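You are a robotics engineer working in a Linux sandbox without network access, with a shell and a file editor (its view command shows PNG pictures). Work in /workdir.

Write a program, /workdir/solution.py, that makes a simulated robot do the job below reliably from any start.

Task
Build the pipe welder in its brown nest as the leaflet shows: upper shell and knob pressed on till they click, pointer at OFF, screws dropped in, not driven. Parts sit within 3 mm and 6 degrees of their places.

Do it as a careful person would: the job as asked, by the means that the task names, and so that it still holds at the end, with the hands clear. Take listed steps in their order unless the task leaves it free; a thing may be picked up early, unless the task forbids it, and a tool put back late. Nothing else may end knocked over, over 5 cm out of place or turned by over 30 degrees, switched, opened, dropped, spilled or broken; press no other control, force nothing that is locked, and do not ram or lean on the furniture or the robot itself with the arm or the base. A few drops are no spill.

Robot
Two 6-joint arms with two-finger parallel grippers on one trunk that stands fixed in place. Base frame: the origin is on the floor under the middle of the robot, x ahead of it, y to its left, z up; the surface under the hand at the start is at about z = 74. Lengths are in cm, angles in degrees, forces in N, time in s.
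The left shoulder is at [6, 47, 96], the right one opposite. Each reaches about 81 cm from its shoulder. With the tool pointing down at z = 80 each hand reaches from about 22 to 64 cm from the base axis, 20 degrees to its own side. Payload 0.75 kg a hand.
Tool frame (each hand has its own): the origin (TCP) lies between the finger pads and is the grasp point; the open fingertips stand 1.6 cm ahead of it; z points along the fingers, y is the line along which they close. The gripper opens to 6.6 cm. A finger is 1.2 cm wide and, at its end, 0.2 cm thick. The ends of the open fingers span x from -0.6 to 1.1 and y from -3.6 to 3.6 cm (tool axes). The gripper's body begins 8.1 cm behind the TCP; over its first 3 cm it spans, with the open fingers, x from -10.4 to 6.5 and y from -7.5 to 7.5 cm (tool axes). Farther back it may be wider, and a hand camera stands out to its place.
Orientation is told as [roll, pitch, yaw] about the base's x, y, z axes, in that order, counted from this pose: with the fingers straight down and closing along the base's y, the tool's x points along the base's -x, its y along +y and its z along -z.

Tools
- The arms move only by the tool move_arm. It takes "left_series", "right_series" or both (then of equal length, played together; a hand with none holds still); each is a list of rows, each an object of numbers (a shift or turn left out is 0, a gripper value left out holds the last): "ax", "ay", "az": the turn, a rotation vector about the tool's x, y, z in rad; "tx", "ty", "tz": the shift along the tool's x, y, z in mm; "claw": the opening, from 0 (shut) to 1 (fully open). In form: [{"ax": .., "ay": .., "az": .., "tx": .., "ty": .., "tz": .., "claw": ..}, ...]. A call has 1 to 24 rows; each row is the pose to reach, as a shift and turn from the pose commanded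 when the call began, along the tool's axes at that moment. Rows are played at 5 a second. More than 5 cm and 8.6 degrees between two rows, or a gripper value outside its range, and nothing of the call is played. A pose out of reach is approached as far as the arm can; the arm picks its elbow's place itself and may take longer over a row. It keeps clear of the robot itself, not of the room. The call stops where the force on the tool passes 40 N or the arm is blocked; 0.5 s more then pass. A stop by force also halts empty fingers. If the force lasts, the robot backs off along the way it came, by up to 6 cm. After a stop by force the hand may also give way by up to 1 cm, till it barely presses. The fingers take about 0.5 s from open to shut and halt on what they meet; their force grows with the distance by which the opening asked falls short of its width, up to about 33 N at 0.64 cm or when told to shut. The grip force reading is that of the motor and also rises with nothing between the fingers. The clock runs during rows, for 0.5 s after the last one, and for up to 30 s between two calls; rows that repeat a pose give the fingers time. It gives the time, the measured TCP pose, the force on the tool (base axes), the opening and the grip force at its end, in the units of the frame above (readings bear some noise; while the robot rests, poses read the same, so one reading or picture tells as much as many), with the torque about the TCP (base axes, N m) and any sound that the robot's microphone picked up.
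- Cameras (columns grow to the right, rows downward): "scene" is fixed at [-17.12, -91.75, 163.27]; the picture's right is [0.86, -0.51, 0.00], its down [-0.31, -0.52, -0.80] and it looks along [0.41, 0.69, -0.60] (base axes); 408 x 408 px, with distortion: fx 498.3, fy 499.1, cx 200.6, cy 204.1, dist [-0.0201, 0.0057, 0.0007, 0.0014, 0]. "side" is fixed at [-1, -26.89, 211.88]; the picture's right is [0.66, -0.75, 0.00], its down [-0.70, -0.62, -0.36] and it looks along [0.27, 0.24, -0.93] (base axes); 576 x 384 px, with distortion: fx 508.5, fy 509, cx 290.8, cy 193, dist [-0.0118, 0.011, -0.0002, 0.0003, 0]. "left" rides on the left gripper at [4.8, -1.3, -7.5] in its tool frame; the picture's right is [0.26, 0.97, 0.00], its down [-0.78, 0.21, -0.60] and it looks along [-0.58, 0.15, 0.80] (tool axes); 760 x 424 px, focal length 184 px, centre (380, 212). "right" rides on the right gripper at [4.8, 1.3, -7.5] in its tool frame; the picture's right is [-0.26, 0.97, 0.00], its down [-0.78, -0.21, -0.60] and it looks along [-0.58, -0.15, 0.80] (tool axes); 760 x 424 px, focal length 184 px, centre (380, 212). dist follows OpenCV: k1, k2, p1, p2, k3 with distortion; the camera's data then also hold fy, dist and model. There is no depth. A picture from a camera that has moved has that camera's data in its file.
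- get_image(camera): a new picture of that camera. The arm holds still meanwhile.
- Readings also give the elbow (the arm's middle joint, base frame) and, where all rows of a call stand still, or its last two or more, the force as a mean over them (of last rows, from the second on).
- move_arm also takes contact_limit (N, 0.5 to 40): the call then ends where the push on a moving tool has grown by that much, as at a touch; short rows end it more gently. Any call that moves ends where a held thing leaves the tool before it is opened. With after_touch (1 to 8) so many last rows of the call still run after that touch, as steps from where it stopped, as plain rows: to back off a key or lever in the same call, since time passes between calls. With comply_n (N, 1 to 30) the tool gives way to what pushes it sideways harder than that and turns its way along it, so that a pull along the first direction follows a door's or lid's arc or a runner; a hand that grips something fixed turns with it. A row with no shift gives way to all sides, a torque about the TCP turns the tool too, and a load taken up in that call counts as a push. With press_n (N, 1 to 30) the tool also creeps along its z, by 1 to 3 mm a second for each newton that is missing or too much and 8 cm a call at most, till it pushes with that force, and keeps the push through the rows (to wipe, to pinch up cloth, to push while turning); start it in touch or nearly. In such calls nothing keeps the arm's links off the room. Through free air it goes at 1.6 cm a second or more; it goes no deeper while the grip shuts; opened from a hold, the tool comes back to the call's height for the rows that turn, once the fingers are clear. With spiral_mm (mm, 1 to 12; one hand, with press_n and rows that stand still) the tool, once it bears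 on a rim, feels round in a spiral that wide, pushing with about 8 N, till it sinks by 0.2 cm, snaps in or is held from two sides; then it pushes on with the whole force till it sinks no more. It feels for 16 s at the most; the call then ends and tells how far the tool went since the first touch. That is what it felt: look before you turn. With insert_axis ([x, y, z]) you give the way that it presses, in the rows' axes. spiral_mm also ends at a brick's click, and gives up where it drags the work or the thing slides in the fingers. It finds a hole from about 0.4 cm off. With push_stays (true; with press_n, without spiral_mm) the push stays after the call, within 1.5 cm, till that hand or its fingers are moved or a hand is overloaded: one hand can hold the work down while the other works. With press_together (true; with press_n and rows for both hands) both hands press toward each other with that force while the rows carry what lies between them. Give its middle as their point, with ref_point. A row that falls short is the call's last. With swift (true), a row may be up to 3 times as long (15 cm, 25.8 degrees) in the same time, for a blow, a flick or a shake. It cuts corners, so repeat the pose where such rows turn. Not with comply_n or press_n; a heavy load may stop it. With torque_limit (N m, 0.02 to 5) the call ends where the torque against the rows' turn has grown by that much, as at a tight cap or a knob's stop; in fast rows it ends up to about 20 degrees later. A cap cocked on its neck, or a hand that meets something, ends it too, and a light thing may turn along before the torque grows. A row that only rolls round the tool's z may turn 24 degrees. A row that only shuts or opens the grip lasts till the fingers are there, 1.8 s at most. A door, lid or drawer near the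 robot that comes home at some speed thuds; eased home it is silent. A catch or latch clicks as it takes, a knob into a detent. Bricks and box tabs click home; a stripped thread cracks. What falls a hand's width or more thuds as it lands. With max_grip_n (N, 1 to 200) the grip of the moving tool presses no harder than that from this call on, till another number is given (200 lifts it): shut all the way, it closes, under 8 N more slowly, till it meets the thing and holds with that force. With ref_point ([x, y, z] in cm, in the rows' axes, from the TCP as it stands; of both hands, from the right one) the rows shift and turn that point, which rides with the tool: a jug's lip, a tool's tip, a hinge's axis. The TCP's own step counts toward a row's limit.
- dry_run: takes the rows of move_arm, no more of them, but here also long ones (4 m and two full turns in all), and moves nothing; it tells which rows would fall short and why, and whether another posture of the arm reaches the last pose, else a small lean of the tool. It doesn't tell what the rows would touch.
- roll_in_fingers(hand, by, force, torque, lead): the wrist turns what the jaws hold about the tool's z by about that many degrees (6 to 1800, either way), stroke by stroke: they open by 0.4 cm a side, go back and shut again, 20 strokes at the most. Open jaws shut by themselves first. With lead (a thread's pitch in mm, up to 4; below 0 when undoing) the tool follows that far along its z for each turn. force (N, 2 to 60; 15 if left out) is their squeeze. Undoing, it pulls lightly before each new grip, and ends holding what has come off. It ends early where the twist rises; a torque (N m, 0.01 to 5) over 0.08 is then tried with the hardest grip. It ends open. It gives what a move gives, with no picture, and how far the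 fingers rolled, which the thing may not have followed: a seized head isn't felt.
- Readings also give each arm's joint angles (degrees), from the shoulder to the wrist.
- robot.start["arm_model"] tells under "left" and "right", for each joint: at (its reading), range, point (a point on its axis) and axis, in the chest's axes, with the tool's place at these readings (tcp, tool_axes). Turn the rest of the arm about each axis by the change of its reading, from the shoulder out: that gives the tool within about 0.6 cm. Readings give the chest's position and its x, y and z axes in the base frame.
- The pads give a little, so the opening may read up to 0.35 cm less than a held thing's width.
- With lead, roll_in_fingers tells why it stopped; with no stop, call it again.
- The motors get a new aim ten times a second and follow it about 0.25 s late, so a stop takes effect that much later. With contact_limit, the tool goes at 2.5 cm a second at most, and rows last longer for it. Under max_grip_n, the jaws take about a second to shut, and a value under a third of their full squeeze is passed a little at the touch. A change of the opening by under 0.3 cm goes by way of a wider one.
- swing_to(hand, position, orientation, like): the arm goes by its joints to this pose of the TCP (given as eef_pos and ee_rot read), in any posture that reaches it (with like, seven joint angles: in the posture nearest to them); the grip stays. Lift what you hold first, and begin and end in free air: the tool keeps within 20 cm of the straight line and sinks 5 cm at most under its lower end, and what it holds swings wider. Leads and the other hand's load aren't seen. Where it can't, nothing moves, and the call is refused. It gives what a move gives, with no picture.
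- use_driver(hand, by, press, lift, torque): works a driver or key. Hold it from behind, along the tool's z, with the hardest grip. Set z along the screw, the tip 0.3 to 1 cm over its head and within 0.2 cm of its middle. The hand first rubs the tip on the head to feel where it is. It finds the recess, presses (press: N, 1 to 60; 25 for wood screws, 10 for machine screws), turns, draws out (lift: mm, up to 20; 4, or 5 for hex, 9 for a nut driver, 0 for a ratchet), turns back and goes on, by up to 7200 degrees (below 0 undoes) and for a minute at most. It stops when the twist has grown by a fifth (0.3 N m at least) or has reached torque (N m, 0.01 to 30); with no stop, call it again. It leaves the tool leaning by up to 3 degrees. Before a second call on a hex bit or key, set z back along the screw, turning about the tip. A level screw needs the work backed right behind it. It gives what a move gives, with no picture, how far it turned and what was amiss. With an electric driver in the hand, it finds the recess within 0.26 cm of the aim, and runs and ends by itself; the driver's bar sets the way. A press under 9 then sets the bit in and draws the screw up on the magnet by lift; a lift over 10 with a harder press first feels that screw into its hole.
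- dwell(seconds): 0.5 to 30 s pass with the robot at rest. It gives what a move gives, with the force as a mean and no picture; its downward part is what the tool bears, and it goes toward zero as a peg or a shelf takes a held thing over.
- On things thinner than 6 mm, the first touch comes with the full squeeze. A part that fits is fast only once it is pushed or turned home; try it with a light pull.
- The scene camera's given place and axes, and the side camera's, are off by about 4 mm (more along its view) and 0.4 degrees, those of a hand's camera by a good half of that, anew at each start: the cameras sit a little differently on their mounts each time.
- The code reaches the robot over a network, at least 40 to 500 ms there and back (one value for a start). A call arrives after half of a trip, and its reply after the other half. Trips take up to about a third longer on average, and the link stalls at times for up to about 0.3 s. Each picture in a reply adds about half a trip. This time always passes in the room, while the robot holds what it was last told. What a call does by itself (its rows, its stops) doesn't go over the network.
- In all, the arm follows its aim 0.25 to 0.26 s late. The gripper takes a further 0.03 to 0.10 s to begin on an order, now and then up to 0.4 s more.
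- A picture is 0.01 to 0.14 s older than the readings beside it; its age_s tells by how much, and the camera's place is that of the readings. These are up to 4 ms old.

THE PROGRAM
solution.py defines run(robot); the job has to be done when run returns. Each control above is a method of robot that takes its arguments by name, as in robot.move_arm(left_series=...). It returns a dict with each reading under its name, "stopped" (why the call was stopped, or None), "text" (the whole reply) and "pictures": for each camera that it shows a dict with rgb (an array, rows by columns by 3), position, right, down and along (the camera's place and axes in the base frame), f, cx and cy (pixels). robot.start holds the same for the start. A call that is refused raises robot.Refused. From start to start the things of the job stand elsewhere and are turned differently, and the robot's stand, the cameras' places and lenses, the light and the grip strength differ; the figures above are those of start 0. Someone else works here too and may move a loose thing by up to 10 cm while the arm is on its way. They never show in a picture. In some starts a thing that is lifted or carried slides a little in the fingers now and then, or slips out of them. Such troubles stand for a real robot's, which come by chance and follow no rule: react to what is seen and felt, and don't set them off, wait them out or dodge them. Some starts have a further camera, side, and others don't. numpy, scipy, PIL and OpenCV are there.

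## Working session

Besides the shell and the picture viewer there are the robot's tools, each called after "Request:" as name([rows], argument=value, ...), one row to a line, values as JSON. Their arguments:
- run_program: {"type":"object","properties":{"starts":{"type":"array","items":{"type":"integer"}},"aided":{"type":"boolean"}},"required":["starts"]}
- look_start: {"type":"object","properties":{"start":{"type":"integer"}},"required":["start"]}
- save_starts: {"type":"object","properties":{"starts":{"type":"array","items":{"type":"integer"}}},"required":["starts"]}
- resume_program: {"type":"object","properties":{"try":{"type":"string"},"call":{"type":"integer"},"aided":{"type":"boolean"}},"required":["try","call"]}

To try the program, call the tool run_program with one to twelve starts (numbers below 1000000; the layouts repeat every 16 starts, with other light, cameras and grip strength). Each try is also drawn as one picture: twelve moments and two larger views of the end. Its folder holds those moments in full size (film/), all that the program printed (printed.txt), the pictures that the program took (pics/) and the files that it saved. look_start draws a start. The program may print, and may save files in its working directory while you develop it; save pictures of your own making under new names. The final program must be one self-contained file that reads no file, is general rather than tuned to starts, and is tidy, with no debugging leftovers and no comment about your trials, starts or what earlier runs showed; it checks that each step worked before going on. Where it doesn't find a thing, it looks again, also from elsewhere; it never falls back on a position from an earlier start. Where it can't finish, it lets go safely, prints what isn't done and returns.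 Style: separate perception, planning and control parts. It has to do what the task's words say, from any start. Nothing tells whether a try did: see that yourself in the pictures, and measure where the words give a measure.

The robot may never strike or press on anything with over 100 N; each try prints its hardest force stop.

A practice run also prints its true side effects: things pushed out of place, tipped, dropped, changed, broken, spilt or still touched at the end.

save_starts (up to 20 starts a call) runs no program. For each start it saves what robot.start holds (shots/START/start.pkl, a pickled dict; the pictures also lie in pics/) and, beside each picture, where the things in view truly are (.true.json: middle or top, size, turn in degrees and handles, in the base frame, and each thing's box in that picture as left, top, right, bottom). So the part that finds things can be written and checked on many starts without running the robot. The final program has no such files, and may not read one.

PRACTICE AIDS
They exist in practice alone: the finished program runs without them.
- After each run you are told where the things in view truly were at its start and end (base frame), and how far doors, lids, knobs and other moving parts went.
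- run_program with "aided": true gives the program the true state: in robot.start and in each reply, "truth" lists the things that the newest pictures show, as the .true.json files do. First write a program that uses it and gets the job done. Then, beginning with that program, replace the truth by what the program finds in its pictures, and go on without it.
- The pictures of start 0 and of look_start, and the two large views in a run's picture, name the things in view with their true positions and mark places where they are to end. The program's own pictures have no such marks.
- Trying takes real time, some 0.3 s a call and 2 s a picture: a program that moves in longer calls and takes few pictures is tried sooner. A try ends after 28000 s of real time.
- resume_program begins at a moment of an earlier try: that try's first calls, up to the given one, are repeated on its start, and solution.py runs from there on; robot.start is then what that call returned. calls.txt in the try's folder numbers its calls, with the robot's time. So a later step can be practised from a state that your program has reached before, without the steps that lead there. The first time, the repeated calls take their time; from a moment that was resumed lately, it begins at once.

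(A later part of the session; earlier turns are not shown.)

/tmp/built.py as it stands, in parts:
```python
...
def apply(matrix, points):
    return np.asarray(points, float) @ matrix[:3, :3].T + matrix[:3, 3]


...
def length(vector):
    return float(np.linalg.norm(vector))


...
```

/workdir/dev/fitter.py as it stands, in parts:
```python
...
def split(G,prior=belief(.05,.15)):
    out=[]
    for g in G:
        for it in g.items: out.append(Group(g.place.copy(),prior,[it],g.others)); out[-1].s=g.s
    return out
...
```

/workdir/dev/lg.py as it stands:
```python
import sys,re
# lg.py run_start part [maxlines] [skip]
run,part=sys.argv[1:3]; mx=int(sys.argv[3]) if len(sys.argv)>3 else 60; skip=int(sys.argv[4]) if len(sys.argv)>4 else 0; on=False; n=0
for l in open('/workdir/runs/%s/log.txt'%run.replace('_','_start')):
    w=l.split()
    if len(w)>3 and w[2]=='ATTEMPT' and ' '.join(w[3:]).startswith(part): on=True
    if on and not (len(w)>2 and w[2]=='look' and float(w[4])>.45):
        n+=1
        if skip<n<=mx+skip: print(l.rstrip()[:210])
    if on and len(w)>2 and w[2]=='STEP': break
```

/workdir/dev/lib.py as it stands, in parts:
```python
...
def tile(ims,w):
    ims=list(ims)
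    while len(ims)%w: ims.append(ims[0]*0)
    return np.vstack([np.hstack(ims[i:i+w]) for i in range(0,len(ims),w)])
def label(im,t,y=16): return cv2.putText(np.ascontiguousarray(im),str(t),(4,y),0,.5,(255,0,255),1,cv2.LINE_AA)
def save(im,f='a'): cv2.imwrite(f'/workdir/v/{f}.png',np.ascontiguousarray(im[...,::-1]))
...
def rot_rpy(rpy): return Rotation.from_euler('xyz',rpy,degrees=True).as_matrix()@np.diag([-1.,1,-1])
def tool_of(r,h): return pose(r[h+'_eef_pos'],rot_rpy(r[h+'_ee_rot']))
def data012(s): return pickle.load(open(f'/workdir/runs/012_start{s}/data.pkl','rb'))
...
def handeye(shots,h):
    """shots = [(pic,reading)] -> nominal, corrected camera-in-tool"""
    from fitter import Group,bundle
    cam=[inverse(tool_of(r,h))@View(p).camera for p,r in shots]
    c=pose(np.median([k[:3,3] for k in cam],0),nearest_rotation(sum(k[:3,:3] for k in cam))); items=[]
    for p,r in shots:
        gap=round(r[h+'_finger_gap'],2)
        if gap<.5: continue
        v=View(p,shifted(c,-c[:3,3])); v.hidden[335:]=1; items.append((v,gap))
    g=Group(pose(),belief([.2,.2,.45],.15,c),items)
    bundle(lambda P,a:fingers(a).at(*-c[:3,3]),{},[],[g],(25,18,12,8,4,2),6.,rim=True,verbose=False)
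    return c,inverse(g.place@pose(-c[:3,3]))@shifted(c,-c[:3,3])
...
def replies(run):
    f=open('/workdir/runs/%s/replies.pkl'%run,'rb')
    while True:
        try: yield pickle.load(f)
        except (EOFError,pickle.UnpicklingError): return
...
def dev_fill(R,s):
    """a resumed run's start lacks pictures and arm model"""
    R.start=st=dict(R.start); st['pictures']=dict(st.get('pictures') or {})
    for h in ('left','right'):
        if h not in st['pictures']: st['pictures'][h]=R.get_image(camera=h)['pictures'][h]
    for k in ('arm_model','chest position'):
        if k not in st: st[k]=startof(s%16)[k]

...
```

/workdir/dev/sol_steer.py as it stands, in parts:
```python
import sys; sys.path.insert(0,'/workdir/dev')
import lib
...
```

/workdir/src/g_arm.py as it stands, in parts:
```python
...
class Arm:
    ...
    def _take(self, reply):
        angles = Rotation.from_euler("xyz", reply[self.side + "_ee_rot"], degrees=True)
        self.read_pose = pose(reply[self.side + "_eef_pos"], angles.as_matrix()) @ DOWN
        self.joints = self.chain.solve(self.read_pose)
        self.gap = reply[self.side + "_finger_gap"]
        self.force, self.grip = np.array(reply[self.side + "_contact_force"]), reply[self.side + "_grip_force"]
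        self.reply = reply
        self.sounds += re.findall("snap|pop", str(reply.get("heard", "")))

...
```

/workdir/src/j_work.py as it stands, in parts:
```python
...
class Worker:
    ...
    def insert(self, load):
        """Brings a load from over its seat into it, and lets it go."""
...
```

```bash
cd /workdir; cat dev/st2.py; cat dev/t_rod3.py; for s in 44 45 46 47 48 51 52 53 55; do echo == $s; grep -A400 "ATTEMPT screw 1 0" runs/029_start$s/log.txt | grep -E "PLAN|near|grip|MISHAP|STEP|SOUND" | cut -c1-120 | head -24; done
```

```text
from lib import *
import lib
# st2.py run... : replay all screw steps; collects sights with the true screw
LOG['f']=open('/dev/null','w'); LOG['pics']=False
DATA=[]; ctx={}
def truth_now():
    wk,R,s=ctx['wk'],ctx['R'],ctx['s']; L=wk.load; arm=L.arm
    M=wk.scene.station@inverse(station_pose(s)); T=arm.tool; tip=apply(T,TIP)
    x=min((x for x in R.all if x['name']=='shell screw'),key=lambda x:length(apply(M,x['centre'])-tip)); c=apply(M,x['centre']); t=np.radians(x['tilt'])
    us=np.array([[np.sin(t)*np.cos(b),np.sin(t)*np.sin(b),np.cos(t)] for b in np.radians(np.arange(0,360,5))])
    hs=apply(inverse(T),c+1.2*us)-TIP; i=np.argmin(((hs-ctx['H'])**2*[1,4,.3]).sum(1)); ctx['H']=hs[i]*[1,0,1]*.5+ctx['H']*.5
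    hole=apply(wk.scene.seat(L.name),[0,0,1.95]); A=np.array([np.cross(UP,unit(T[:3,1]*[1,1,0])),unit(T[:3,1]*[1,1,0]),UP])
    return dict(head=hs[i],tilt=x['tilt'],tip=A@(c-1.36*us[i]-hole),bel=A@(L.place()[:3,3]-hole),lean=tool_lean(T),gap=arm.gap,F=arm.force[2],centre=c,u=us[i],call=LOG['calls'])
def line(tag,d,*more): print('%s %s c%d %-5s l%2d gap %.2f F%2.0f head %4.1f %4.1f t%2d tip %s bel %s'%(ctx['s'],ctx['name'][-1],d['call'],tag,d['lean'],d['gap'],d['F'],10*d['head'][0],10*d['head'][2],d['tilt'],(10*d['tip']).round(1),(10*d['bel']).round(1)),*more,flush=True)
o_send=Arm._send
def send(arm,*a,**k):
    try: o_send(arm,*a,**k)
    finally:
        if ctx['wk'].load is not None: truth_now()
Arm._send=send
o_try=Worker.try_entry
def try_entry(w,L):
    r=o_try(w,L); line('IN' if r else 'no',truth_now()); return r
Worker.try_entry=try_entry
o_hole=HeldScrew.is_in_hole
def hole(L,view,h):
    r=o_hole(L,view,h); d=truth_now(); S=ctx['S']; line(' hole',d,r,S.end.round(2),round(S.clarity,1)); return r
HeldScrew.is_in_hole=hole
o_ref=HeldScrew._refine_by_ends
def ref(L,view):
    o_ref(L,view)
    if len(L.views)==2:
        d=truth_now(); S=ctx['S']; hb=apply(L.held,RodSight.HEAD)-TIP
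        line(' rod',d,'err',(10*(d['bel']-d['tip'])).round(1),'belhead %.1f %.1f'%(10*hb[0],10*hb[2]),'t%.0f'%lean_of(L.place()),S.end.round(2),round(S.clarity,1))
HeldScrew._refine_by_ends=ref
def slim(vs):
    o=[]
    for v in vs:
        n=View.__new__(View); n.__dict__={k:x for k,x in v.__dict__.items() if k not in ('bare',)}; o.append(n.__dict__)
    return o
o_init=ScrewSight.__init__
def init(S,views,place,sunk=0.0):
    o_init(S,views,place,sunk); ctx['S']=S
    if len(views)==2: DATA.append(('rod',ctx['s'],ctx['name'],truth_now(),slim(views),place,ctx['wk'].load.held,ctx['wk'].load.tries))
ScrewSight.__init__=init
o_pick=Worker.pick
def pick(w,*a): ctx['H']=np.array([-.27,0,-.6]); o_pick(w,*a)
Worker.pick=pick
for run in sorted(sum([glob.glob('/workdir/runs/%s*'%(r.replace('_','_start') if '_' in r else r+'_start')) for r in sys.argv[1:]],[])):
    run=os.path.basename(run); s=int(run.split('start')[1]); DATA=[]
    for l in open('/workdir/runs/%s/log.txt'%run):
        w=l.split()
        if len(w)>3 and w[2]=='ATTEMPT' and w[3]=='screw':
            R,wk,name=restore(run,int(w[1][1:])); ctx.update(R=R,wk=wk,s=s,name=name); ctx.setdefault('H',np.array([-.27,0,-.6]))
            try:
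                if wk.upset: wk.recover()
                if wk.load is None and w[5]!='0' and not wk.lookout.locate(name,True): continue
                wk.advance(name,False)
            except (Mishap,SystemExit,StopIteration) as e: print(s,name,str(e)[:60])
    pickle.dump(DATA,open('/tmp/screw_%s.pkl'%run,'wb'))
from t_rod import *
rows=[];ims=[]
for s,n,d,V,place,held,hole in samples('hole'):
    # rod from the true head to the hole
    head=d['centre']+1.2*d['u']; u=unit(head-hole); ax=np.cross(UP,u); R=spin(unit(ax)*np.arccos(u[2])); P=pose(head-2.56*u,R); sunk=2.56-length(head-hole)
    S=ScrewSight(V,P,sunk); t=d['tip']; rim=t[:2]+(-t[2])*np.array([0,0])
    rows.append((s,n,d['call'],d['lean'],d['tilt'],*(10*t),sunk,*S.end,S.clarity))
    ims.append(label(crop(V[-1],hole+.6*UP,1.6,200,[([hole+S.end@S.axes],(255,0,0)),([hole],(0,0,255))],.8),'%d %s %.2f %.2f q%.1f'%(s,n[-1],*S.end,S.clarity)))
for r in rows: print('%d %s c%d l%2d t%2d tip %4.1f %4.1f %4.1f sunk %.2f end %5.2f %5.2f q %.2f'%r)
o=np.argsort([-abs(r[10]+.12)-abs(r[9]) for r in rows])
save(tile([ims[i] for i in o[:28]],7))
== 44
1452 c943 MISHAP no hand can take the screw 1 as it lies 
1462 c948 MISHAP no hand can take the screw 1 as it lies 
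1473 c953 MISHAP no hand can take the screw 1 as it lies 
1485 c958 MISHAP no hand can take the screw 1 as it lies 
1497 c963 MISHAP no hand can take the screw 1 as it lies 
1509 c968 MISHAP no hand can take the screw 1 as it lies 
1520 c973 MISHAP no hand can take the screw 1 as it lies 
1520 c973 STEP screw 1 False cpu 122.85 
1528 c975 PLAN screw 2 right 0.55 24 0 True 13.98 
1540 c981 near screw 2 2.35 [0.02 0.05 0.10] 1.90 
1543 c983 grip screw 2 0.43 15.10 2.70 
1573 c1011 STEP screw 2 True cpu 124.12 
1573 c1011 PLAN screw 3 right 0.55 16 0 True 11.66 
1584 c1017 near screw 3 2.35 [0.03 -0.10 0.09] 1.90 
1586 c1019 grip screw 3 0.49 17.80 1.40 
1619 c1048 STEP screw 3 True cpu 125.20 
1619 c1048 PLAN screw 4 right 0.55 16 0 True 8.88 
1629 c1053 near screw 4 2.35 [-0.00 0.02 0.05] 2.10 
1631 c1055 grip screw 4 0.49 17.50 1.90 
1760 c1170 MISHAP stopped in row 3 (right hand): the held thing left the tool; the commanded pose is now the measured on
1768 c1176 PLAN screw 4 right 0.55 0 0 True 10.91 
1777 c1179 MISHAP the screw 4 isn't where it was 
1909 c1268 STEP screw 4 False cpu 145.29 
1917 c1269 PLAN screw 5 right 0.55 8 0 True 4.44 
== 45
1089 c556 PLAN screw 1 left 0.55 0 0 True 1.89 
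1105 c562 near screw 1 2.35 [0.03 -0.04 -0.12] 1.60 
1108 c564 grip screw 1 0.50 12.10 2.90 
1312 c714 STEP screw 1 True cpu 105.20 
1312 c714 PLAN screw 2 left 0.55 8 0 True 4.74 
1325 c720 near screw 2 2.35 [-0.09 -0.07 -0.23] 1.30 
1328 c722 grip screw 2 0.46 10.20 3.60 
1542 c878 MISHAP no hand can take the screw 2 as it lies 
1554 c883 MISHAP no hand can take the screw 2 as it lies 
1566 c888 MISHAP no hand can take the screw 2 as it lies 
1578 c893 MISHAP no hand can take the screw 2 as it lies 
1590 c898 MISHAP no hand can take the screw 2 as it lies 
1601 c903 MISHAP no hand can take the screw 2 as it lies 
1601 c903 STEP screw 2 False cpu 117.80 
1609 c905 PLAN screw 3 left 0.55 8 0 True 8.49 
1622 c911 near screw 3 2.35 [-0.06 0.21 -0.20] 2.30 
1625 c913 grip screw 3 0.43 27.80 1.10 
1844 c1076 MISHAP the screw 3 doesn't go in 
1931 c1139 STEP screw 3 True cpu 124.04 
1931 c1139 PLAN screw 4 left 0.55 16 0 True 10.88 
1946 c1145 near screw 4 2.35 [-0.10 0.02 0.01] 1.90 
1948 c1147 grip screw 4 0.46 11.70 3.10 
== 46
1035 c674 PLAN screw 1 left 0.55 24 0 True 13.34 
1048 c679 near screw 1 2.35 [0.06 -0.01 -0.04] 2.40 
1051 c681 grip screw 1 0.44 14.10 0.80 
1083 c712 STEP screw 1 True cpu 91.26 
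1083 c712 PLAN screw 2 left 0.55 24 0 True 13.48 
1094 c718 near screw 2 2.35 [0.20 -0.05 0.17] 2.50 
1096 c720 grip screw 2 0.44 14.20 1.40 
1131 c752 STEP screw 2 True cpu 92.69 
1131 c752 PLAN screw 3 right 0.55 16 0 True 9.54 
1148 c759 near screw 3 2.35 [0.19 0.06 0.19] 2.20 
1150 c761 grip screw 3 0.41 10.90 1.90 
1211 c818 STEP screw 3 True cpu 94.72 
1211 c818 PLAN screw 4 right 0.55 8 0 True 5.23 
1218 c822 near screw 4 2.35 [-0.04 -0.04 0.09] 2.20 
1220 c824 grip screw 4 0.41 32.10 6.50 
1388 c986 MISHAP the screw 4 doesn't go in 
1515 c1103 MISHAP the screw 4 has turned in the fingers 
1516 c1104 MISHAP the screw 4 has turned in the fingers 
1664 c1204 STEP screw 4 False cpu 114.95 
1671 c1205 PLAN screw 5 right 0.55 0 0 True 3.63 
1683 c1211 near screw 5 2.35 [0.02 0.07 0.10] 2.60 
1686 c1213 grip screw 5 0.48 14.40 3.60 
1778 c1299 MISHAP stopped in row 4 (right hand): the held thing left the tool; the commanded pose is now the measured on
1902 c1387 STEP screw 5 False cpu 134.10 
== 47
1078 c667 PLAN screw 1 left 0.55 24 0 True 13.34 
1093 c673 near screw 1 2.35 [0.01 0.03 0.06] 2.40 
1096 c675 grip screw 1 0.50 14.80 2.10 
1120 c697 STEP screw 1 True cpu 82.91 
1120 c697 PLAN screw 2 left 0.55 24 0 True 13.67 
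1131 c703 near screw 2 2.35 [0.02 0.05 -0.03] 0.10 
1134 c705 grip screw 2 0.47 15.60 2.90 
1137 c708 MISHAP stopped in row 1 (left hand): the held thing left the tool; the commanded pose is now the measured one 
1147 c714 PLAN screw 2 left 0.55 24 0 True 23.70 
1160 c720 near screw 2 2.35 [0.09 -0.03 0.32] 4.00 
1162 c722 grip screw 2 0.45 15.20 2.30 
1206 c759 MISHAP no hand can take the screw 2 as it lies 
1216 c764 MISHAP no hand can take the screw 2 as it lies 
1227 c769 STEP screw 2 True cpu 90.55 
1227 c769 PLAN screw 3 left 0.55 32 0 True 28.31 
1239 c775 near screw 3 2.35 [-0.14 0.13 -0.33] 3.00 
1242 c777 grip screw 3 0.45 14.60 3.30 
1359 c882 STEP screw 3 True cpu 93.08 
1359 c882 PLAN screw 4 right 0.55 32 0 True 22.54 
1377 c889 near screw 4 2.35 [0.20 0.07 0.23] 3.10 
1380 c891 grip screw 4 0.45 15.20 3.70 
1438 c943 MISHAP the screw 4 has turned in the fingers 
1440 c944 MISHAP the screw 4 has turned in the fingers 
1441 c945 MISHAP the screw 4 has turned in the fingers 
== 48
1046 c604 PLAN screw 1 left 0.55 24 0 True 13.36 
1060 c609 near screw 1 2.35 [0.04 0.04 -0.12] 2.10 
1063 c611 grip screw 1 0.48 16.60 1.80 
1139 c673 STEP screw 1 True cpu 99.93 
1139 c673 PLAN screw 2 left 0.55 24 0 True 13.64 
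1148 c678 near screw 2 2.35 [0.08 0.02 -0.07] 1.30 
1150 c680 grip screw 2 0.32 30.80 1.10 
1156 c684 MISHAP the screw 2 has turned in the fingers 
1158 c685 MISHAP the screw 2 has turned in the fingers 
1159 c686 MISHAP the screw 2 has turned in the fingers 
1181 c700 MISHAP stopped in row 1 (left hand): the held thing left the tool; the commanded pose is now the measured one 
1197 c707 MISHAP no hand can take the screw 2 as it lies 
1209 c712 MISHAP no hand can take the screw 2 as it lies 
1221 c717 MISHAP no hand can take the screw 2 as it lies 
1221 c717 STEP screw 2 False cpu 106.92 
1229 c719 PLAN screw 3 left 0.55 32 0 True 28.39 
1238 c723 near screw 3 2.35 [0.01 -0.02 0.08] 2.30 
1241 c725 grip screw 3 0.44 13.60 2.40 
1325 c794 STEP screw 3 True cpu 108.99 
1325 c794 PLAN screw 4 right 0.55 32 0 True 28.44 
1341 c800 near screw 4 2.35 [0.06 -0.03 -0.01] 1.80 
1344 c802 grip screw 4 0.40 16.10 2.20 
1383 c834 STEP screw 4 True cpu 110.29 
1383 c834 PLAN screw 5 right 0.55 24 0 True 13.91 
== 51
1038 c597 PLAN screw 1 left 0.55 0 0 True 0.45 
1055 c604 near screw 1 2.35 [-0.01 0.04 -0.01] 0.80 
1058 c606 grip screw 1 0.47 17.80 1.70 
1095 c637 STEP screw 1 True cpu 99.60 
1095 c637 PLAN screw 2 left 0.55 8 0 True 4.71 
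1106 c643 near screw 2 2.35 [-0.11 0.20 -0.30] 2.70 
1108 c645 grip screw 2 0.46 17.30 2.50 
1143 c671 STEP screw 2 True cpu 102.39 
1143 c671 PLAN screw 3 left 0.55 8 0 True 7.12 
1153 c675 near screw 3 2.35 [-0.00 -0.06 0.00] 1.70 
1156 c677 grip screw 3 0.46 18.10 0.20 
1158 c678 MISHAP stopped in row 7 (left hand): the held thing left the tool; the commanded pose is now the measured one 
1287 c766 STEP screw 3 False cpu 117.10 
1295 c767 PLAN screw 4 left 0.55 16 0 True 9.53 
1304 c771 near screw 4 2.35 [0.03 -0.06 0.06] 1.70 
1306 c773 grip screw 4 0.42 33.30 2.80 
1328 c792 STEP screw 4 True cpu 118.11 
1328 c792 PLAN screw 5 left 0.55 24 0 True 13.27 
1340 c798 near screw 5 2.35 [-0.04 0.17 -0.20] 1.20 
1343 c800 grip screw 5 0.46 17.20 2.40 
1347 c803 MISHAP stopped in row 4 (left hand): the held thing left the tool; the commanded pose is now the measured one 
1378 c818 PLAN screw 5 left 0.55 24 0 True 23.37 
1397 c825 near screw 5 2.35 [-0.18 0.14 -0.33] 1.30 
1400 c827 grip screw 5 0.44 14.40 2.40 
== 52
1582 c989 MISHAP no hand can take the screw 1 as it lies 
1595 c995 MISHAP no hand can take the screw 1 as it lies 
1608 c1000 MISHAP no hand can take the screw 1 as it lies 
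1621 c1005 MISHAP no hand can take the screw 1 as it lies 
1634 c1010 MISHAP no hand can take the screw 1 as it lies 
1647 c1015 MISHAP no hand can take the screw 1 as it lies 
1660 c1020 MISHAP no hand can take the screw 1 as it lies 
1660 c1020 STEP screw 1 False cpu 119.12 
1668 c1022 MISHAP no hand can take the screw 2 as it lies 
1679 c1027 MISHAP no hand can take the screw 2 as it lies 
1692 c1032 MISHAP no hand can take the screw 2 as it lies 
1704 c1037 MISHAP no hand can take the screw 2 as it lies 
1716 c1042 MISHAP no hand can take the screw 2 as it lies 
1729 c1047 PLAN screw 2 right 0.55 24 0 True 23.54 
1741 c1053 near screw 2 2.35 [0.00 0.14 0.17] 3.90 
1744 c1055 grip screw 2 0.45 14.20 2.20 
1836 c1134 MISHAP the screw 2 has turned in the fingers 
1837 c1135 MISHAP the screw 2 has turned in the fingers 
1837 c1135 STEP screw 2 False cpu 129.10 
1860 c1149 PLAN screw 3 right 0.55 32 0 True 28.59 
1873 c1155 near screw 3 2.35 [-0.08 0.13 0.23] 2.60 
1876 c1157 grip screw 3 0.45 14.50 2.00 
1920 c1195 MISHAP the screw 3 has turned in the fingers 
1922 c1196 MISHAP the screw 3 has turned in the fingers 
== 53
1054 c619 MISHAP no hand can take the screw 1 as it lies 
1067 c625 MISHAP no hand can take the screw 1 as it lies 
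1080 c630 MISHAP no hand can take the screw 1 as it lies 
1093 c635 MISHAP no hand can take the screw 1 as it lies 
1106 c640 MISHAP no hand can take the screw 1 as it lies 
1119 c645 MISHAP no hand can take the screw 1 as it lies 
1131 c650 MISHAP no hand can take the screw 1 as it lies 
1131 c650 STEP screw 1 False cpu 97.31 
1139 c652 MISHAP no hand can take the screw 2 as it lies 
1150 c657 MISHAP no hand can take the screw 2 as it lies 
1163 c662 MISHAP no hand can take the screw 2 as it lies 
1175 c667 MISHAP no hand can take the screw 2 as it lies 
1187 c672 MISHAP no hand can take the screw 2 as it lies 
1200 c677 MISHAP no hand can take the screw 2 as it lies 
1212 c682 MISHAP no hand can take the screw 2 as it lies 
1212 c682 STEP screw 2 False cpu 107.50 
1220 c684 PLAN screw 3 right 0.55 24 0 True 17.11 
1234 c690 near screw 3 2.35 [-0.15 -0.08 0.20] 0.80 
1236 c692 grip screw 3 0.43 11.00 3.00 
1302 c744 PLAN screw 3 right 0.55 8 0 True 16.15 
1310 c748 near screw 3 1.45 [0.02 0.02 -0.01] 5.10 
1312 c750 grip screw 3 0.43 11.70 5.00 
1523 c924 MISHAP no hand can take the screw 3 as it lies 
1534 c929 MISHAP no hand can take the screw 3 as it lies 
== 55
986 c564 PLAN screw 1 left 0.55 24 0 True 13.35 
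1004 c571 near screw 1 2.35 [-0.17 0.09 -0.18] 2.10 
1007 c573 grip screw 1 0.50 10.70 2.00 
1033 c594 STEP screw 1 True cpu 82.38 
1033 c594 PLAN screw 2 left 0.55 24 0 True 13.68 
1045 c600 near screw 2 2.35 [-0.11 0.12 -0.33] 3.00 
1047 c602 grip screw 2 0.42 24.70 2.60 
1093 c636 STEP screw 2 True cpu 85.03 
1093 c636 PLAN screw 3 left 0.55 32 0 True 28.44 
1103 c640 near screw 3 2.35 [-0.00 -0.07 -0.06] 1.60 
1105 c642 grip screw 3 0.48 9.70 2.70 
1154 c681 STEP screw 3 True cpu 86.74 
1154 c681 PLAN screw 4 right 0.55 32 0 True 28.42 
1173 c688 near screw 4 2.35 [-0.12 -0.07 -0.24] 1.80 
1175 c690 grip screw 4 0.45 24.80 2.30 
1294 c788 MISHAP the screw 4 has turned in the fingers 
1296 c789 MISHAP the screw 4 has turned in the fingers 
1297 c790 MISHAP the screw 4 has turned in the fingers 
1460 c889 STEP screw 4 False cpu 103.91 
1468 c890 PLAN screw 5 right 0.55 24 0 True 13.89 
1481 c896 near screw 5 2.35 [0.04 0.06 0.14] 2.10 
1483 c898 grip screw 5 0.48 10.70 1.70 
1561 c961 MISHAP the screw 5 has turned in the fingers 
1565 c964 MISHAP the screw 5 has turned in the fingers 
```

```bash
cd /workdir; cat /tmp/red.txt; for f in runs/02[3-9]_start*/log.txt; do awk -v f=$f '/ATTEMPT/{n=$4" "$5} /PLAN/{t=$1} /grip /{g=$1} /MISHAP.*(left the tool|slipped out)/{printf "%s %s: +%ds %s %s %s\n", f, n, $1-g,$6,$7,$8}' $f; done | sed 's#runs/##; s#/log.txt##'; ls runs | grep -E "^02[3-9]" | tr '\n' ' '
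```

```text
023_start12 : +17s row 1 (right
023_start15 : +2s 2 slipped out
023_start4 : +60s row 3 (right
023_start7 : +2s row 7 (right
024_start16 lower shell: +5s row 8 (right
024_start17 screw 2: +2s row 7 (left
024_start20 terminal block: +121s row 7 (right
024_start28 terminal block: +28s row 7 (right
024_start29 terminal block: +64s row 7 (right
025_start18 screw 4: +34s row 3 (right
025_start21 mains inlet: +85s row 1 (right
025_start21 mains inlet: +86s row 3 (right
025_start22 lamp keeper: +56s row 1 (right
025_start22 lamp keeper: +57s row 2 (right
025_start22 lamp keeper: +85s row 1 (right
025_start22 lamp keeper: +114s row 1 (right
025_start23 lamp keeper: +102s row 1 (right
025_start23 lamp keeper: +126s row 1 (right
025_start23 lamp keeper: +127s row 3 (right
025_start23 pointer knob: +49s row 1 (right
025_start27 screw 3: +2s row 7 (right
025_start30 screw 1: +26s row 3 (left
025_start30 screw 3: +26s row 3 (right
025_start31 lamp keeper: +149s row 1 (right
025_start31 lamp keeper: +150s row 4 (right
025_start31 mains inlet: +67s row 1 (right
025_start31 mains inlet: +68s row 5 (right
026_start32 screw 2: +2s row 7 (left
026_start32 screw 5: +2s row 7 (right
026_start33 screw 4: +2s row 7 (right
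026_start37 screw 3: +3s row 7 (right
026_start37 screw 3: +2s 3 slipped out
026_start37 screw 3: +3s row 1 (right
026_start37 screw 3: +2s row 7 (right
026_start39 lower shell: +6s row 15 (left
026_start39 heater unit: +2s unit slipped out
026_start39 heater unit: +3s row 1 (left
026_start39 screw 5: +50s row 1 (right
026_start39 screw 5: +3s row 2 (right
026_start39 screw 5: +8s row 8 (right
026_start40 screw 1: +1s row 6 (right
026_start42 screw 4: +3s row 2 (right
029_start44 screw 4: +129s row 3 (right
029_start46 screw 5: +92s row 4 (right
029_start47 screw 2: +3s row 1 (left
029_start48 screw 2: +31s row 1 (left
029_start51 screw 3: +2s row 7 (left
029_start51 screw 5: +4s row 4 (left
023_start0 023_start12 023_start15 023_start4 023_start5 023_start7 024_start16 024_start17 024_start19 024_start20 024_start24 024_start26 024_start28 024_start29 025_start18 025_start21 025_start22 025_start23 025_start25 025_start27 025_start30 025_start31 026_start32 026_start33 026_start34 026_start35 026_start36 026_start37 026_start38 026_start39 026_start40 026_start41 026_start42 026_start43 027_start0 027_start1 027_start10 027_start11 027_start2 027_start3 027_start4 027_start5 027_start6 027_start7 027_start8 027_start9 028_start10 028_start2 028_start3 028_start4 028_start6 028_start8 029_start44 029_start45 029_start46 029_start47 029_start48 029_start49 029_start50 029_start51 029_start52 029_start53 029_start54 029_start55 
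```

```bash
cd /workdir; python dev/lg.py 029_51 "screw 3" 30 | cut -c1-200;  python dev/lg.py 029_51 "screw 5" 24 | cut -c1-200; python dev/lg.py 029_47 "screw 2" 16 | cut -c1-200; cat > /tmp/tr.py <<'E'
import sys; sys.path.insert(0,'/workdir/dev')
from lib import *
run,a,b=sys.argv[1].replace('_','_start'),int(sys.argv[2]),int(sys.argv[3]); n=-1
for k,kw,o in replies(run):
    if o is None: continue
    n+=1
    if a<=n<=b:
        h=[x[:-7] for x in kw if x.endswith('_series')]; h=h[0] if h else kw.get('camera') or kw.get('hand')
        t=o.get('truth'); t=t['things'] if isinstance(t,dict) else t or []
        if h+'_eef_pos' not in o: print(n,k); continue
        T=tool_of(o,h); tip=apply(T,TIP); S=sorted([x for x in t if x['name']=='shell screw'],key=lambda x:length(x['centre']-tip))[:1]
        print(n,k[:4],'%.1f'%o['clock'],tip.round(2),'gap',o[h+'_finger_gap'],'grip',o[h+'_grip_force'],'F',o[h+'_contact_force'],[(x['centre'],x['tilt']) for x in S],(o.get('stopped') or '')[:30])
    if n>b: break
E
python /tmp/tr.py 029_51 674 680; python /tmp/tr.py 029_51 797 805; python /tmp/tr.py 029_47 702 710
```

```text
1143 c671 ATTEMPT screw 3 0
1143 c671 PLAN screw 3 left 0.55 8 0 True 7.12
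1149 c673 measure screw 3 0.42 38 [0.0 -0.1 0.0|0.0 0.0 0.0] #139
1153 c675 near screw 3 2.35 [-0.00 -0.06 0.00] 1.70
1156 c677 grip screw 3 0.46 18.10 0.20
1158 c678 STOPPED stopped in row 7 (left hand): the held thing left the tool; the commanded pose is now the measured one
1158 c678 MISHAP stopped in row 7 (left hand): the held thing left the tool; the commanded pose is now the measured one
1158 c678 ATTEMPT screw 3 1
1169 c685 standing screw 3 sc 0.1 q -0.33 sup 0.07 [-0.3 -2.4 0.6|-15.3 15.7 -0.0] False #140
1178 c689 standing screw 3 sc 0.1 q -0.69 sup 0.21 [-2.3 0.2 0.5|16.2 15.6 -0.1] False #141
1287 c766 TRUTH screw 3 [1.54 18.41 -2.56] yaw 0 tilt 0
1287 c766 STEP screw 3 False cpu 117.10
1328 c792 ATTEMPT screw 5 0
1328 c792 PLAN screw 5 left 0.55 24 0 True 13.27
1332 c794 measure screw 5 0.31 41 [-0.1 -0.1 0.0|0.0 -0.0 -0.0] #147
1340 c798 near screw 5 2.35 [-0.04 0.17 -0.20] 1.20
1343 c800 grip screw 5 0.46 17.20 2.40
1347 c803 STOPPED stopped in row 4 (left hand): the held thing left the tool; the commanded pose is now the measured one
1347 c803 MISHAP stopped in row 4 (left hand): the held thing left the tool; the commanded pose is now the measured one
1347 c803 ATTEMPT screw 5 1
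1368 c814 standing screw 5 sc 0.1 q -0.91 sup 0.24 [0.0 0.1 0.1|-0.1 0.1 0.0] False #148
1378 c818 standing screw 5 sc 0.8 q 0.44 sup 0.41 [-0.0 0.1 0.2|-0.1 0.1 0.0] True #149
1378 c818 PLAN screw 5 left 0.55 24 0 True 23.37
1389 c821 measure screw 5 0.46 39 [-0.0 -0.1 0.0|0.0 0.0 -0.0] #150
1397 c825 near screw 5 2.35 [-0.18 0.14 -0.33] 1.30
1400 c827 grip screw 5 0.44 14.40 2.40
1405 c831 measure upper shell 0.69 262 [-0.4 -0.7 -0.3|-0.0 0.0 0.3] #151
1405 c831 rod 0.44 [0.35 0.19] 0.19 0.10 #152
1415 c838 TRY screw 5 IN (-1.0 0.8 -5.0 F2)
1416 c840 hole [-0.03 -0.19] 1.38 0.44 (-1.1 0.7 -5.4 F2) #153
1419 c842 down (-1.2 0.8 -14.2 F2)
1421 c844 open 1.75 1.75 0.10 0.70
1424 c847 standing screw 5 sc 0.8 q 0.28 sup 0.45 [-0.1 -0.1 -0.0|0.0 -0.1 0.0] True #154
1424 c847 TRUTH screw 5 [-0.11 -0.03 -0.02] yaw -2 tilt 0
1424 c847 STEP screw 5 True cpu 122.58
1120 c697 ATTEMPT screw 2 0
1120 c697 PLAN screw 2 left 0.55 24 0 True 13.67
1123 c699 measure screw 2 0.37 41 [0.0 -0.1 0.0|0.0 0.0 0.0] #137
1131 c703 near screw 2 2.35 [0.02 0.05 -0.03] 0.10
1134 c705 grip screw 2 0.47 15.60 2.90
1136 c707 look left 0.41 692 [1.2 -0.0 0.7|-0.0 -0.0 0.0]
1137 c708 STOPPED stopped in row 1 (left hand): the held thing left the tool; the commanded pose is now the measured one
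1137 c708 MISHAP stopped in row 1 (left hand): the held thing left the tool; the commanded pose is now the measured one
1137 c708 ATTEMPT screw 2 1
1147 c714 standing screw 2 sc 0.8 q 0.54 sup 0.39 [-0.1 -0.2 0.1|0.1 0.0 0.0] True #138
1147 c714 PLAN screw 2 left 0.55 24 0 True 23.70
1152 c716 measure screw 2 0.45 40 [0.0 -0.1 0.0|0.0 0.0 0.0] #139
1160 c720 near screw 2 2.35 [0.09 -0.03 0.32] 4.00
1162 c722 grip screw 2 0.45 15.20 2.30
1167 c726 measure upper shell 0.39 199 [0.0 -0.5 0.1|-0.0 0.0 -0.1] #140
1167 c726 rod 0.45 [0.00 -0.01] 0.90 0.12 #141
674 move 1151.2 [52.59  6.82 75.98] gap 2.39 grip 0.0 F [1.5, -1.5, 1.6] [([52.7, 7.0, 75.7], 0)] 
675 move 1153.2 [52.66  6.97 76.12] gap 2.39 grip 0.2 F [-2.6, 2.6, 1.7] [([52.7, 7.0, 75.7], 0)] 
676 move 1154.3 [52.62  6.99 75.84] gap 1.6 grip 0.0 F [-9.3, 8.0, 2.1] [([52.7, 7.0, 75.7], 0)] 
677 move 1156.1 [52.6   6.93 75.86] gap 0.46 grip 18.1 F [2.7, -1.5, 0.2] [([52.7, 7.0, 75.8], 1)] 
678 move 1158.5 [52.9   6.84 79.61] gap 0.21 grip 0.0 F [3.8, -4.1, 1.7] [([52.6, 9.4, 75.9], 0)] stopped in row 7 (left hand): 
679 move 1159.3 [52.88  6.85 79.88] gap 0.8 grip 0.1 F [-8.2, 7.4, -0.1] [([52.7, 3.5, 75.7], 0)] 
680 move 1160.8 [53.25  6.46 82.29] gap 0.8 grip 0.0 F [3.0, -2.2, -2.8] [([52.7, 3.5, 75.7], 0)] 
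797 move 1338.6 [52.52 -0.32 75.89] gap 2.32 grip 0.0 F [-5.7, 6.1, 1.7] [([52.7, 0.0, 75.7], 0)] 
798 move 1340.7 [52.59 -0.61 76.3 ] gap 2.32 grip 0.1 F [-1.5, 1.2, 1.2] [([52.7, 0.0, 75.7], 0)] 
799 move 1341.7 [52.63 -0.63 76.28] gap 1.61 grip 0.1 F [1.6, -1.2, 1.6] [([52.7, 0.0, 75.7], 0)] 
800 move 1343.5 [52.58 -0.55 76.1 ] gap 0.46 grip 17.2 F [-3.0, 4.5, 2.4] [([52.7, 0.0, 75.7], 1)] 
801 move 1345.5 [52.14 -0.1  76.67] gap 0.44 grip 16.9 F [19.0, -19.9, -13.4] [([52.6, 0.1, 75.9], 8)] 
802 get_image
803 move 1347.2 [52.19 -0.12 80.43] gap 0.21 grip 0.1 F [1.5, -0.1, 1.5] [([52.7, 0.0, 75.7], 0)] stopped in row 4 (left hand): 
804 move 1348.6 [52.51 -0.46 82.49] gap 0.21 grip 0.1 F [5.2, -4.3, -3.1] [([52.7, 0.0, 75.7], 0)] 
805 swin 1349.5 [52.54 -0.46 82.53] gap 0.21 grip 0.1 F [3.8, -5.0, 0.4] [([52.7, 0.0, 75.7], 0)] 
702 move 1129.3 [57.63  5.98 76.01] gap 2.33 grip 0.1 F [-7.1, 5.4, 2.4] [([57.7, 5.5, 75.7], 0)] 
703 move 1131.3 [57.8   5.79 76.23] gap 2.33 grip 0.0 F [1.9, -1.4, 0.1] [([57.7, 5.5, 75.7], 0)] 
704 move 1132.3 [57.78  5.7  76.22] gap 1.62 grip 0.1 F [-2.8, 2.0, 1.0] [([57.7, 5.5, 75.7], 0)] 
705 move 1134.0 [57.81  5.78 76.2 ] gap 0.47 grip 15.6 F [-5.6, 4.2, 2.9] [([57.6, 5.7, 75.9], 8)] 
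706 move 1136.0 [57.31  6.42 76.6 ] gap 0.45 grip 16.3 F [24.4, -18.1, -11.9] [([57.6, 5.7, 75.9], 0)] 
707 get_image
708 move 1137.0 [56.94  6.37 76.72] gap 0.2 grip 0.1 F [2.8, -1.9, 0.7] [([57.7, 5.5, 75.7], 0)] stopped in row 1 (left hand): 
709 move 1139.2 [57.28  5.93 82.36] gap 0.2 grip 0.1 F [4.4, -3.3, -3.7] [([57.7, 5.5, 75.7], 0)] 
710 swin 1140.0 [57.25  5.96 82.38] gap 0.2 grip 0.0 F [-5.4, 3.6, -0.7] [([57.7, 5.5, 75.7], 0)] 
```

```bash
cd /workdir; cat /tmp/red.txt; cat > /tmp/pk.py <<'E'
import sys; sys.path.insert(0,'/workdir/dev')
from lib import *
ims=[]
for a in sys.argv[1:]:
    run,c=a.split(':'); run=run.replace('_','_start'); n=-1
    for k,kw,o in replies(run):
        if o is None: continue
        n+=1
        if n==int(c):
            p=o['pictures'][kw['camera']]; rgb=p['rgb']; cx=380+(28 if kw['camera']=='left' else -28)*0
            ims.append(label(cv2.resize(rgb[90:250,300:460],None,fx=3,fy=3,interpolation=cv2.INTER_CUBIC)[::-1,::-1],a)); break
save(tile(ims,3))
E
python /tmp/pk.py 029_47:699 029_47:707 029_47:724 029_51:794 029_51:802 029_51:829
```

```text
029_start49 {'rocker': '0.12-0.16', 'mains ': '0.00-0.00', 'pointe': '0.00-0.00', 'lamp k': '0.00-0.00'} [0.1, 0.1, 0.1, 0.0]
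029_start54 {'mains ': '0.00-0.00', 'lamp k': '0.00-0.00', 'pointe': '0.00-0.00', 'rocker': '0.48-0.55'} [0.0, 0.1, 0.1, 0.1]
029_start50 {'mains ': '0.00-0.00', 'pointe': '0.00-0.00', 'lamp k': '0.00-0.00', 'rocker': '0.24-0.38'} [0.1, 0.1, 0.1, 0.1]
029_start44 {'lamp k': '0.00-0.00', 'pointe': '0.00-0.00', 'rocker': '0.76-0.83', 'mains ': '0.00-0.00'} [0.0, 0.1, 0.1, 0.1]
```

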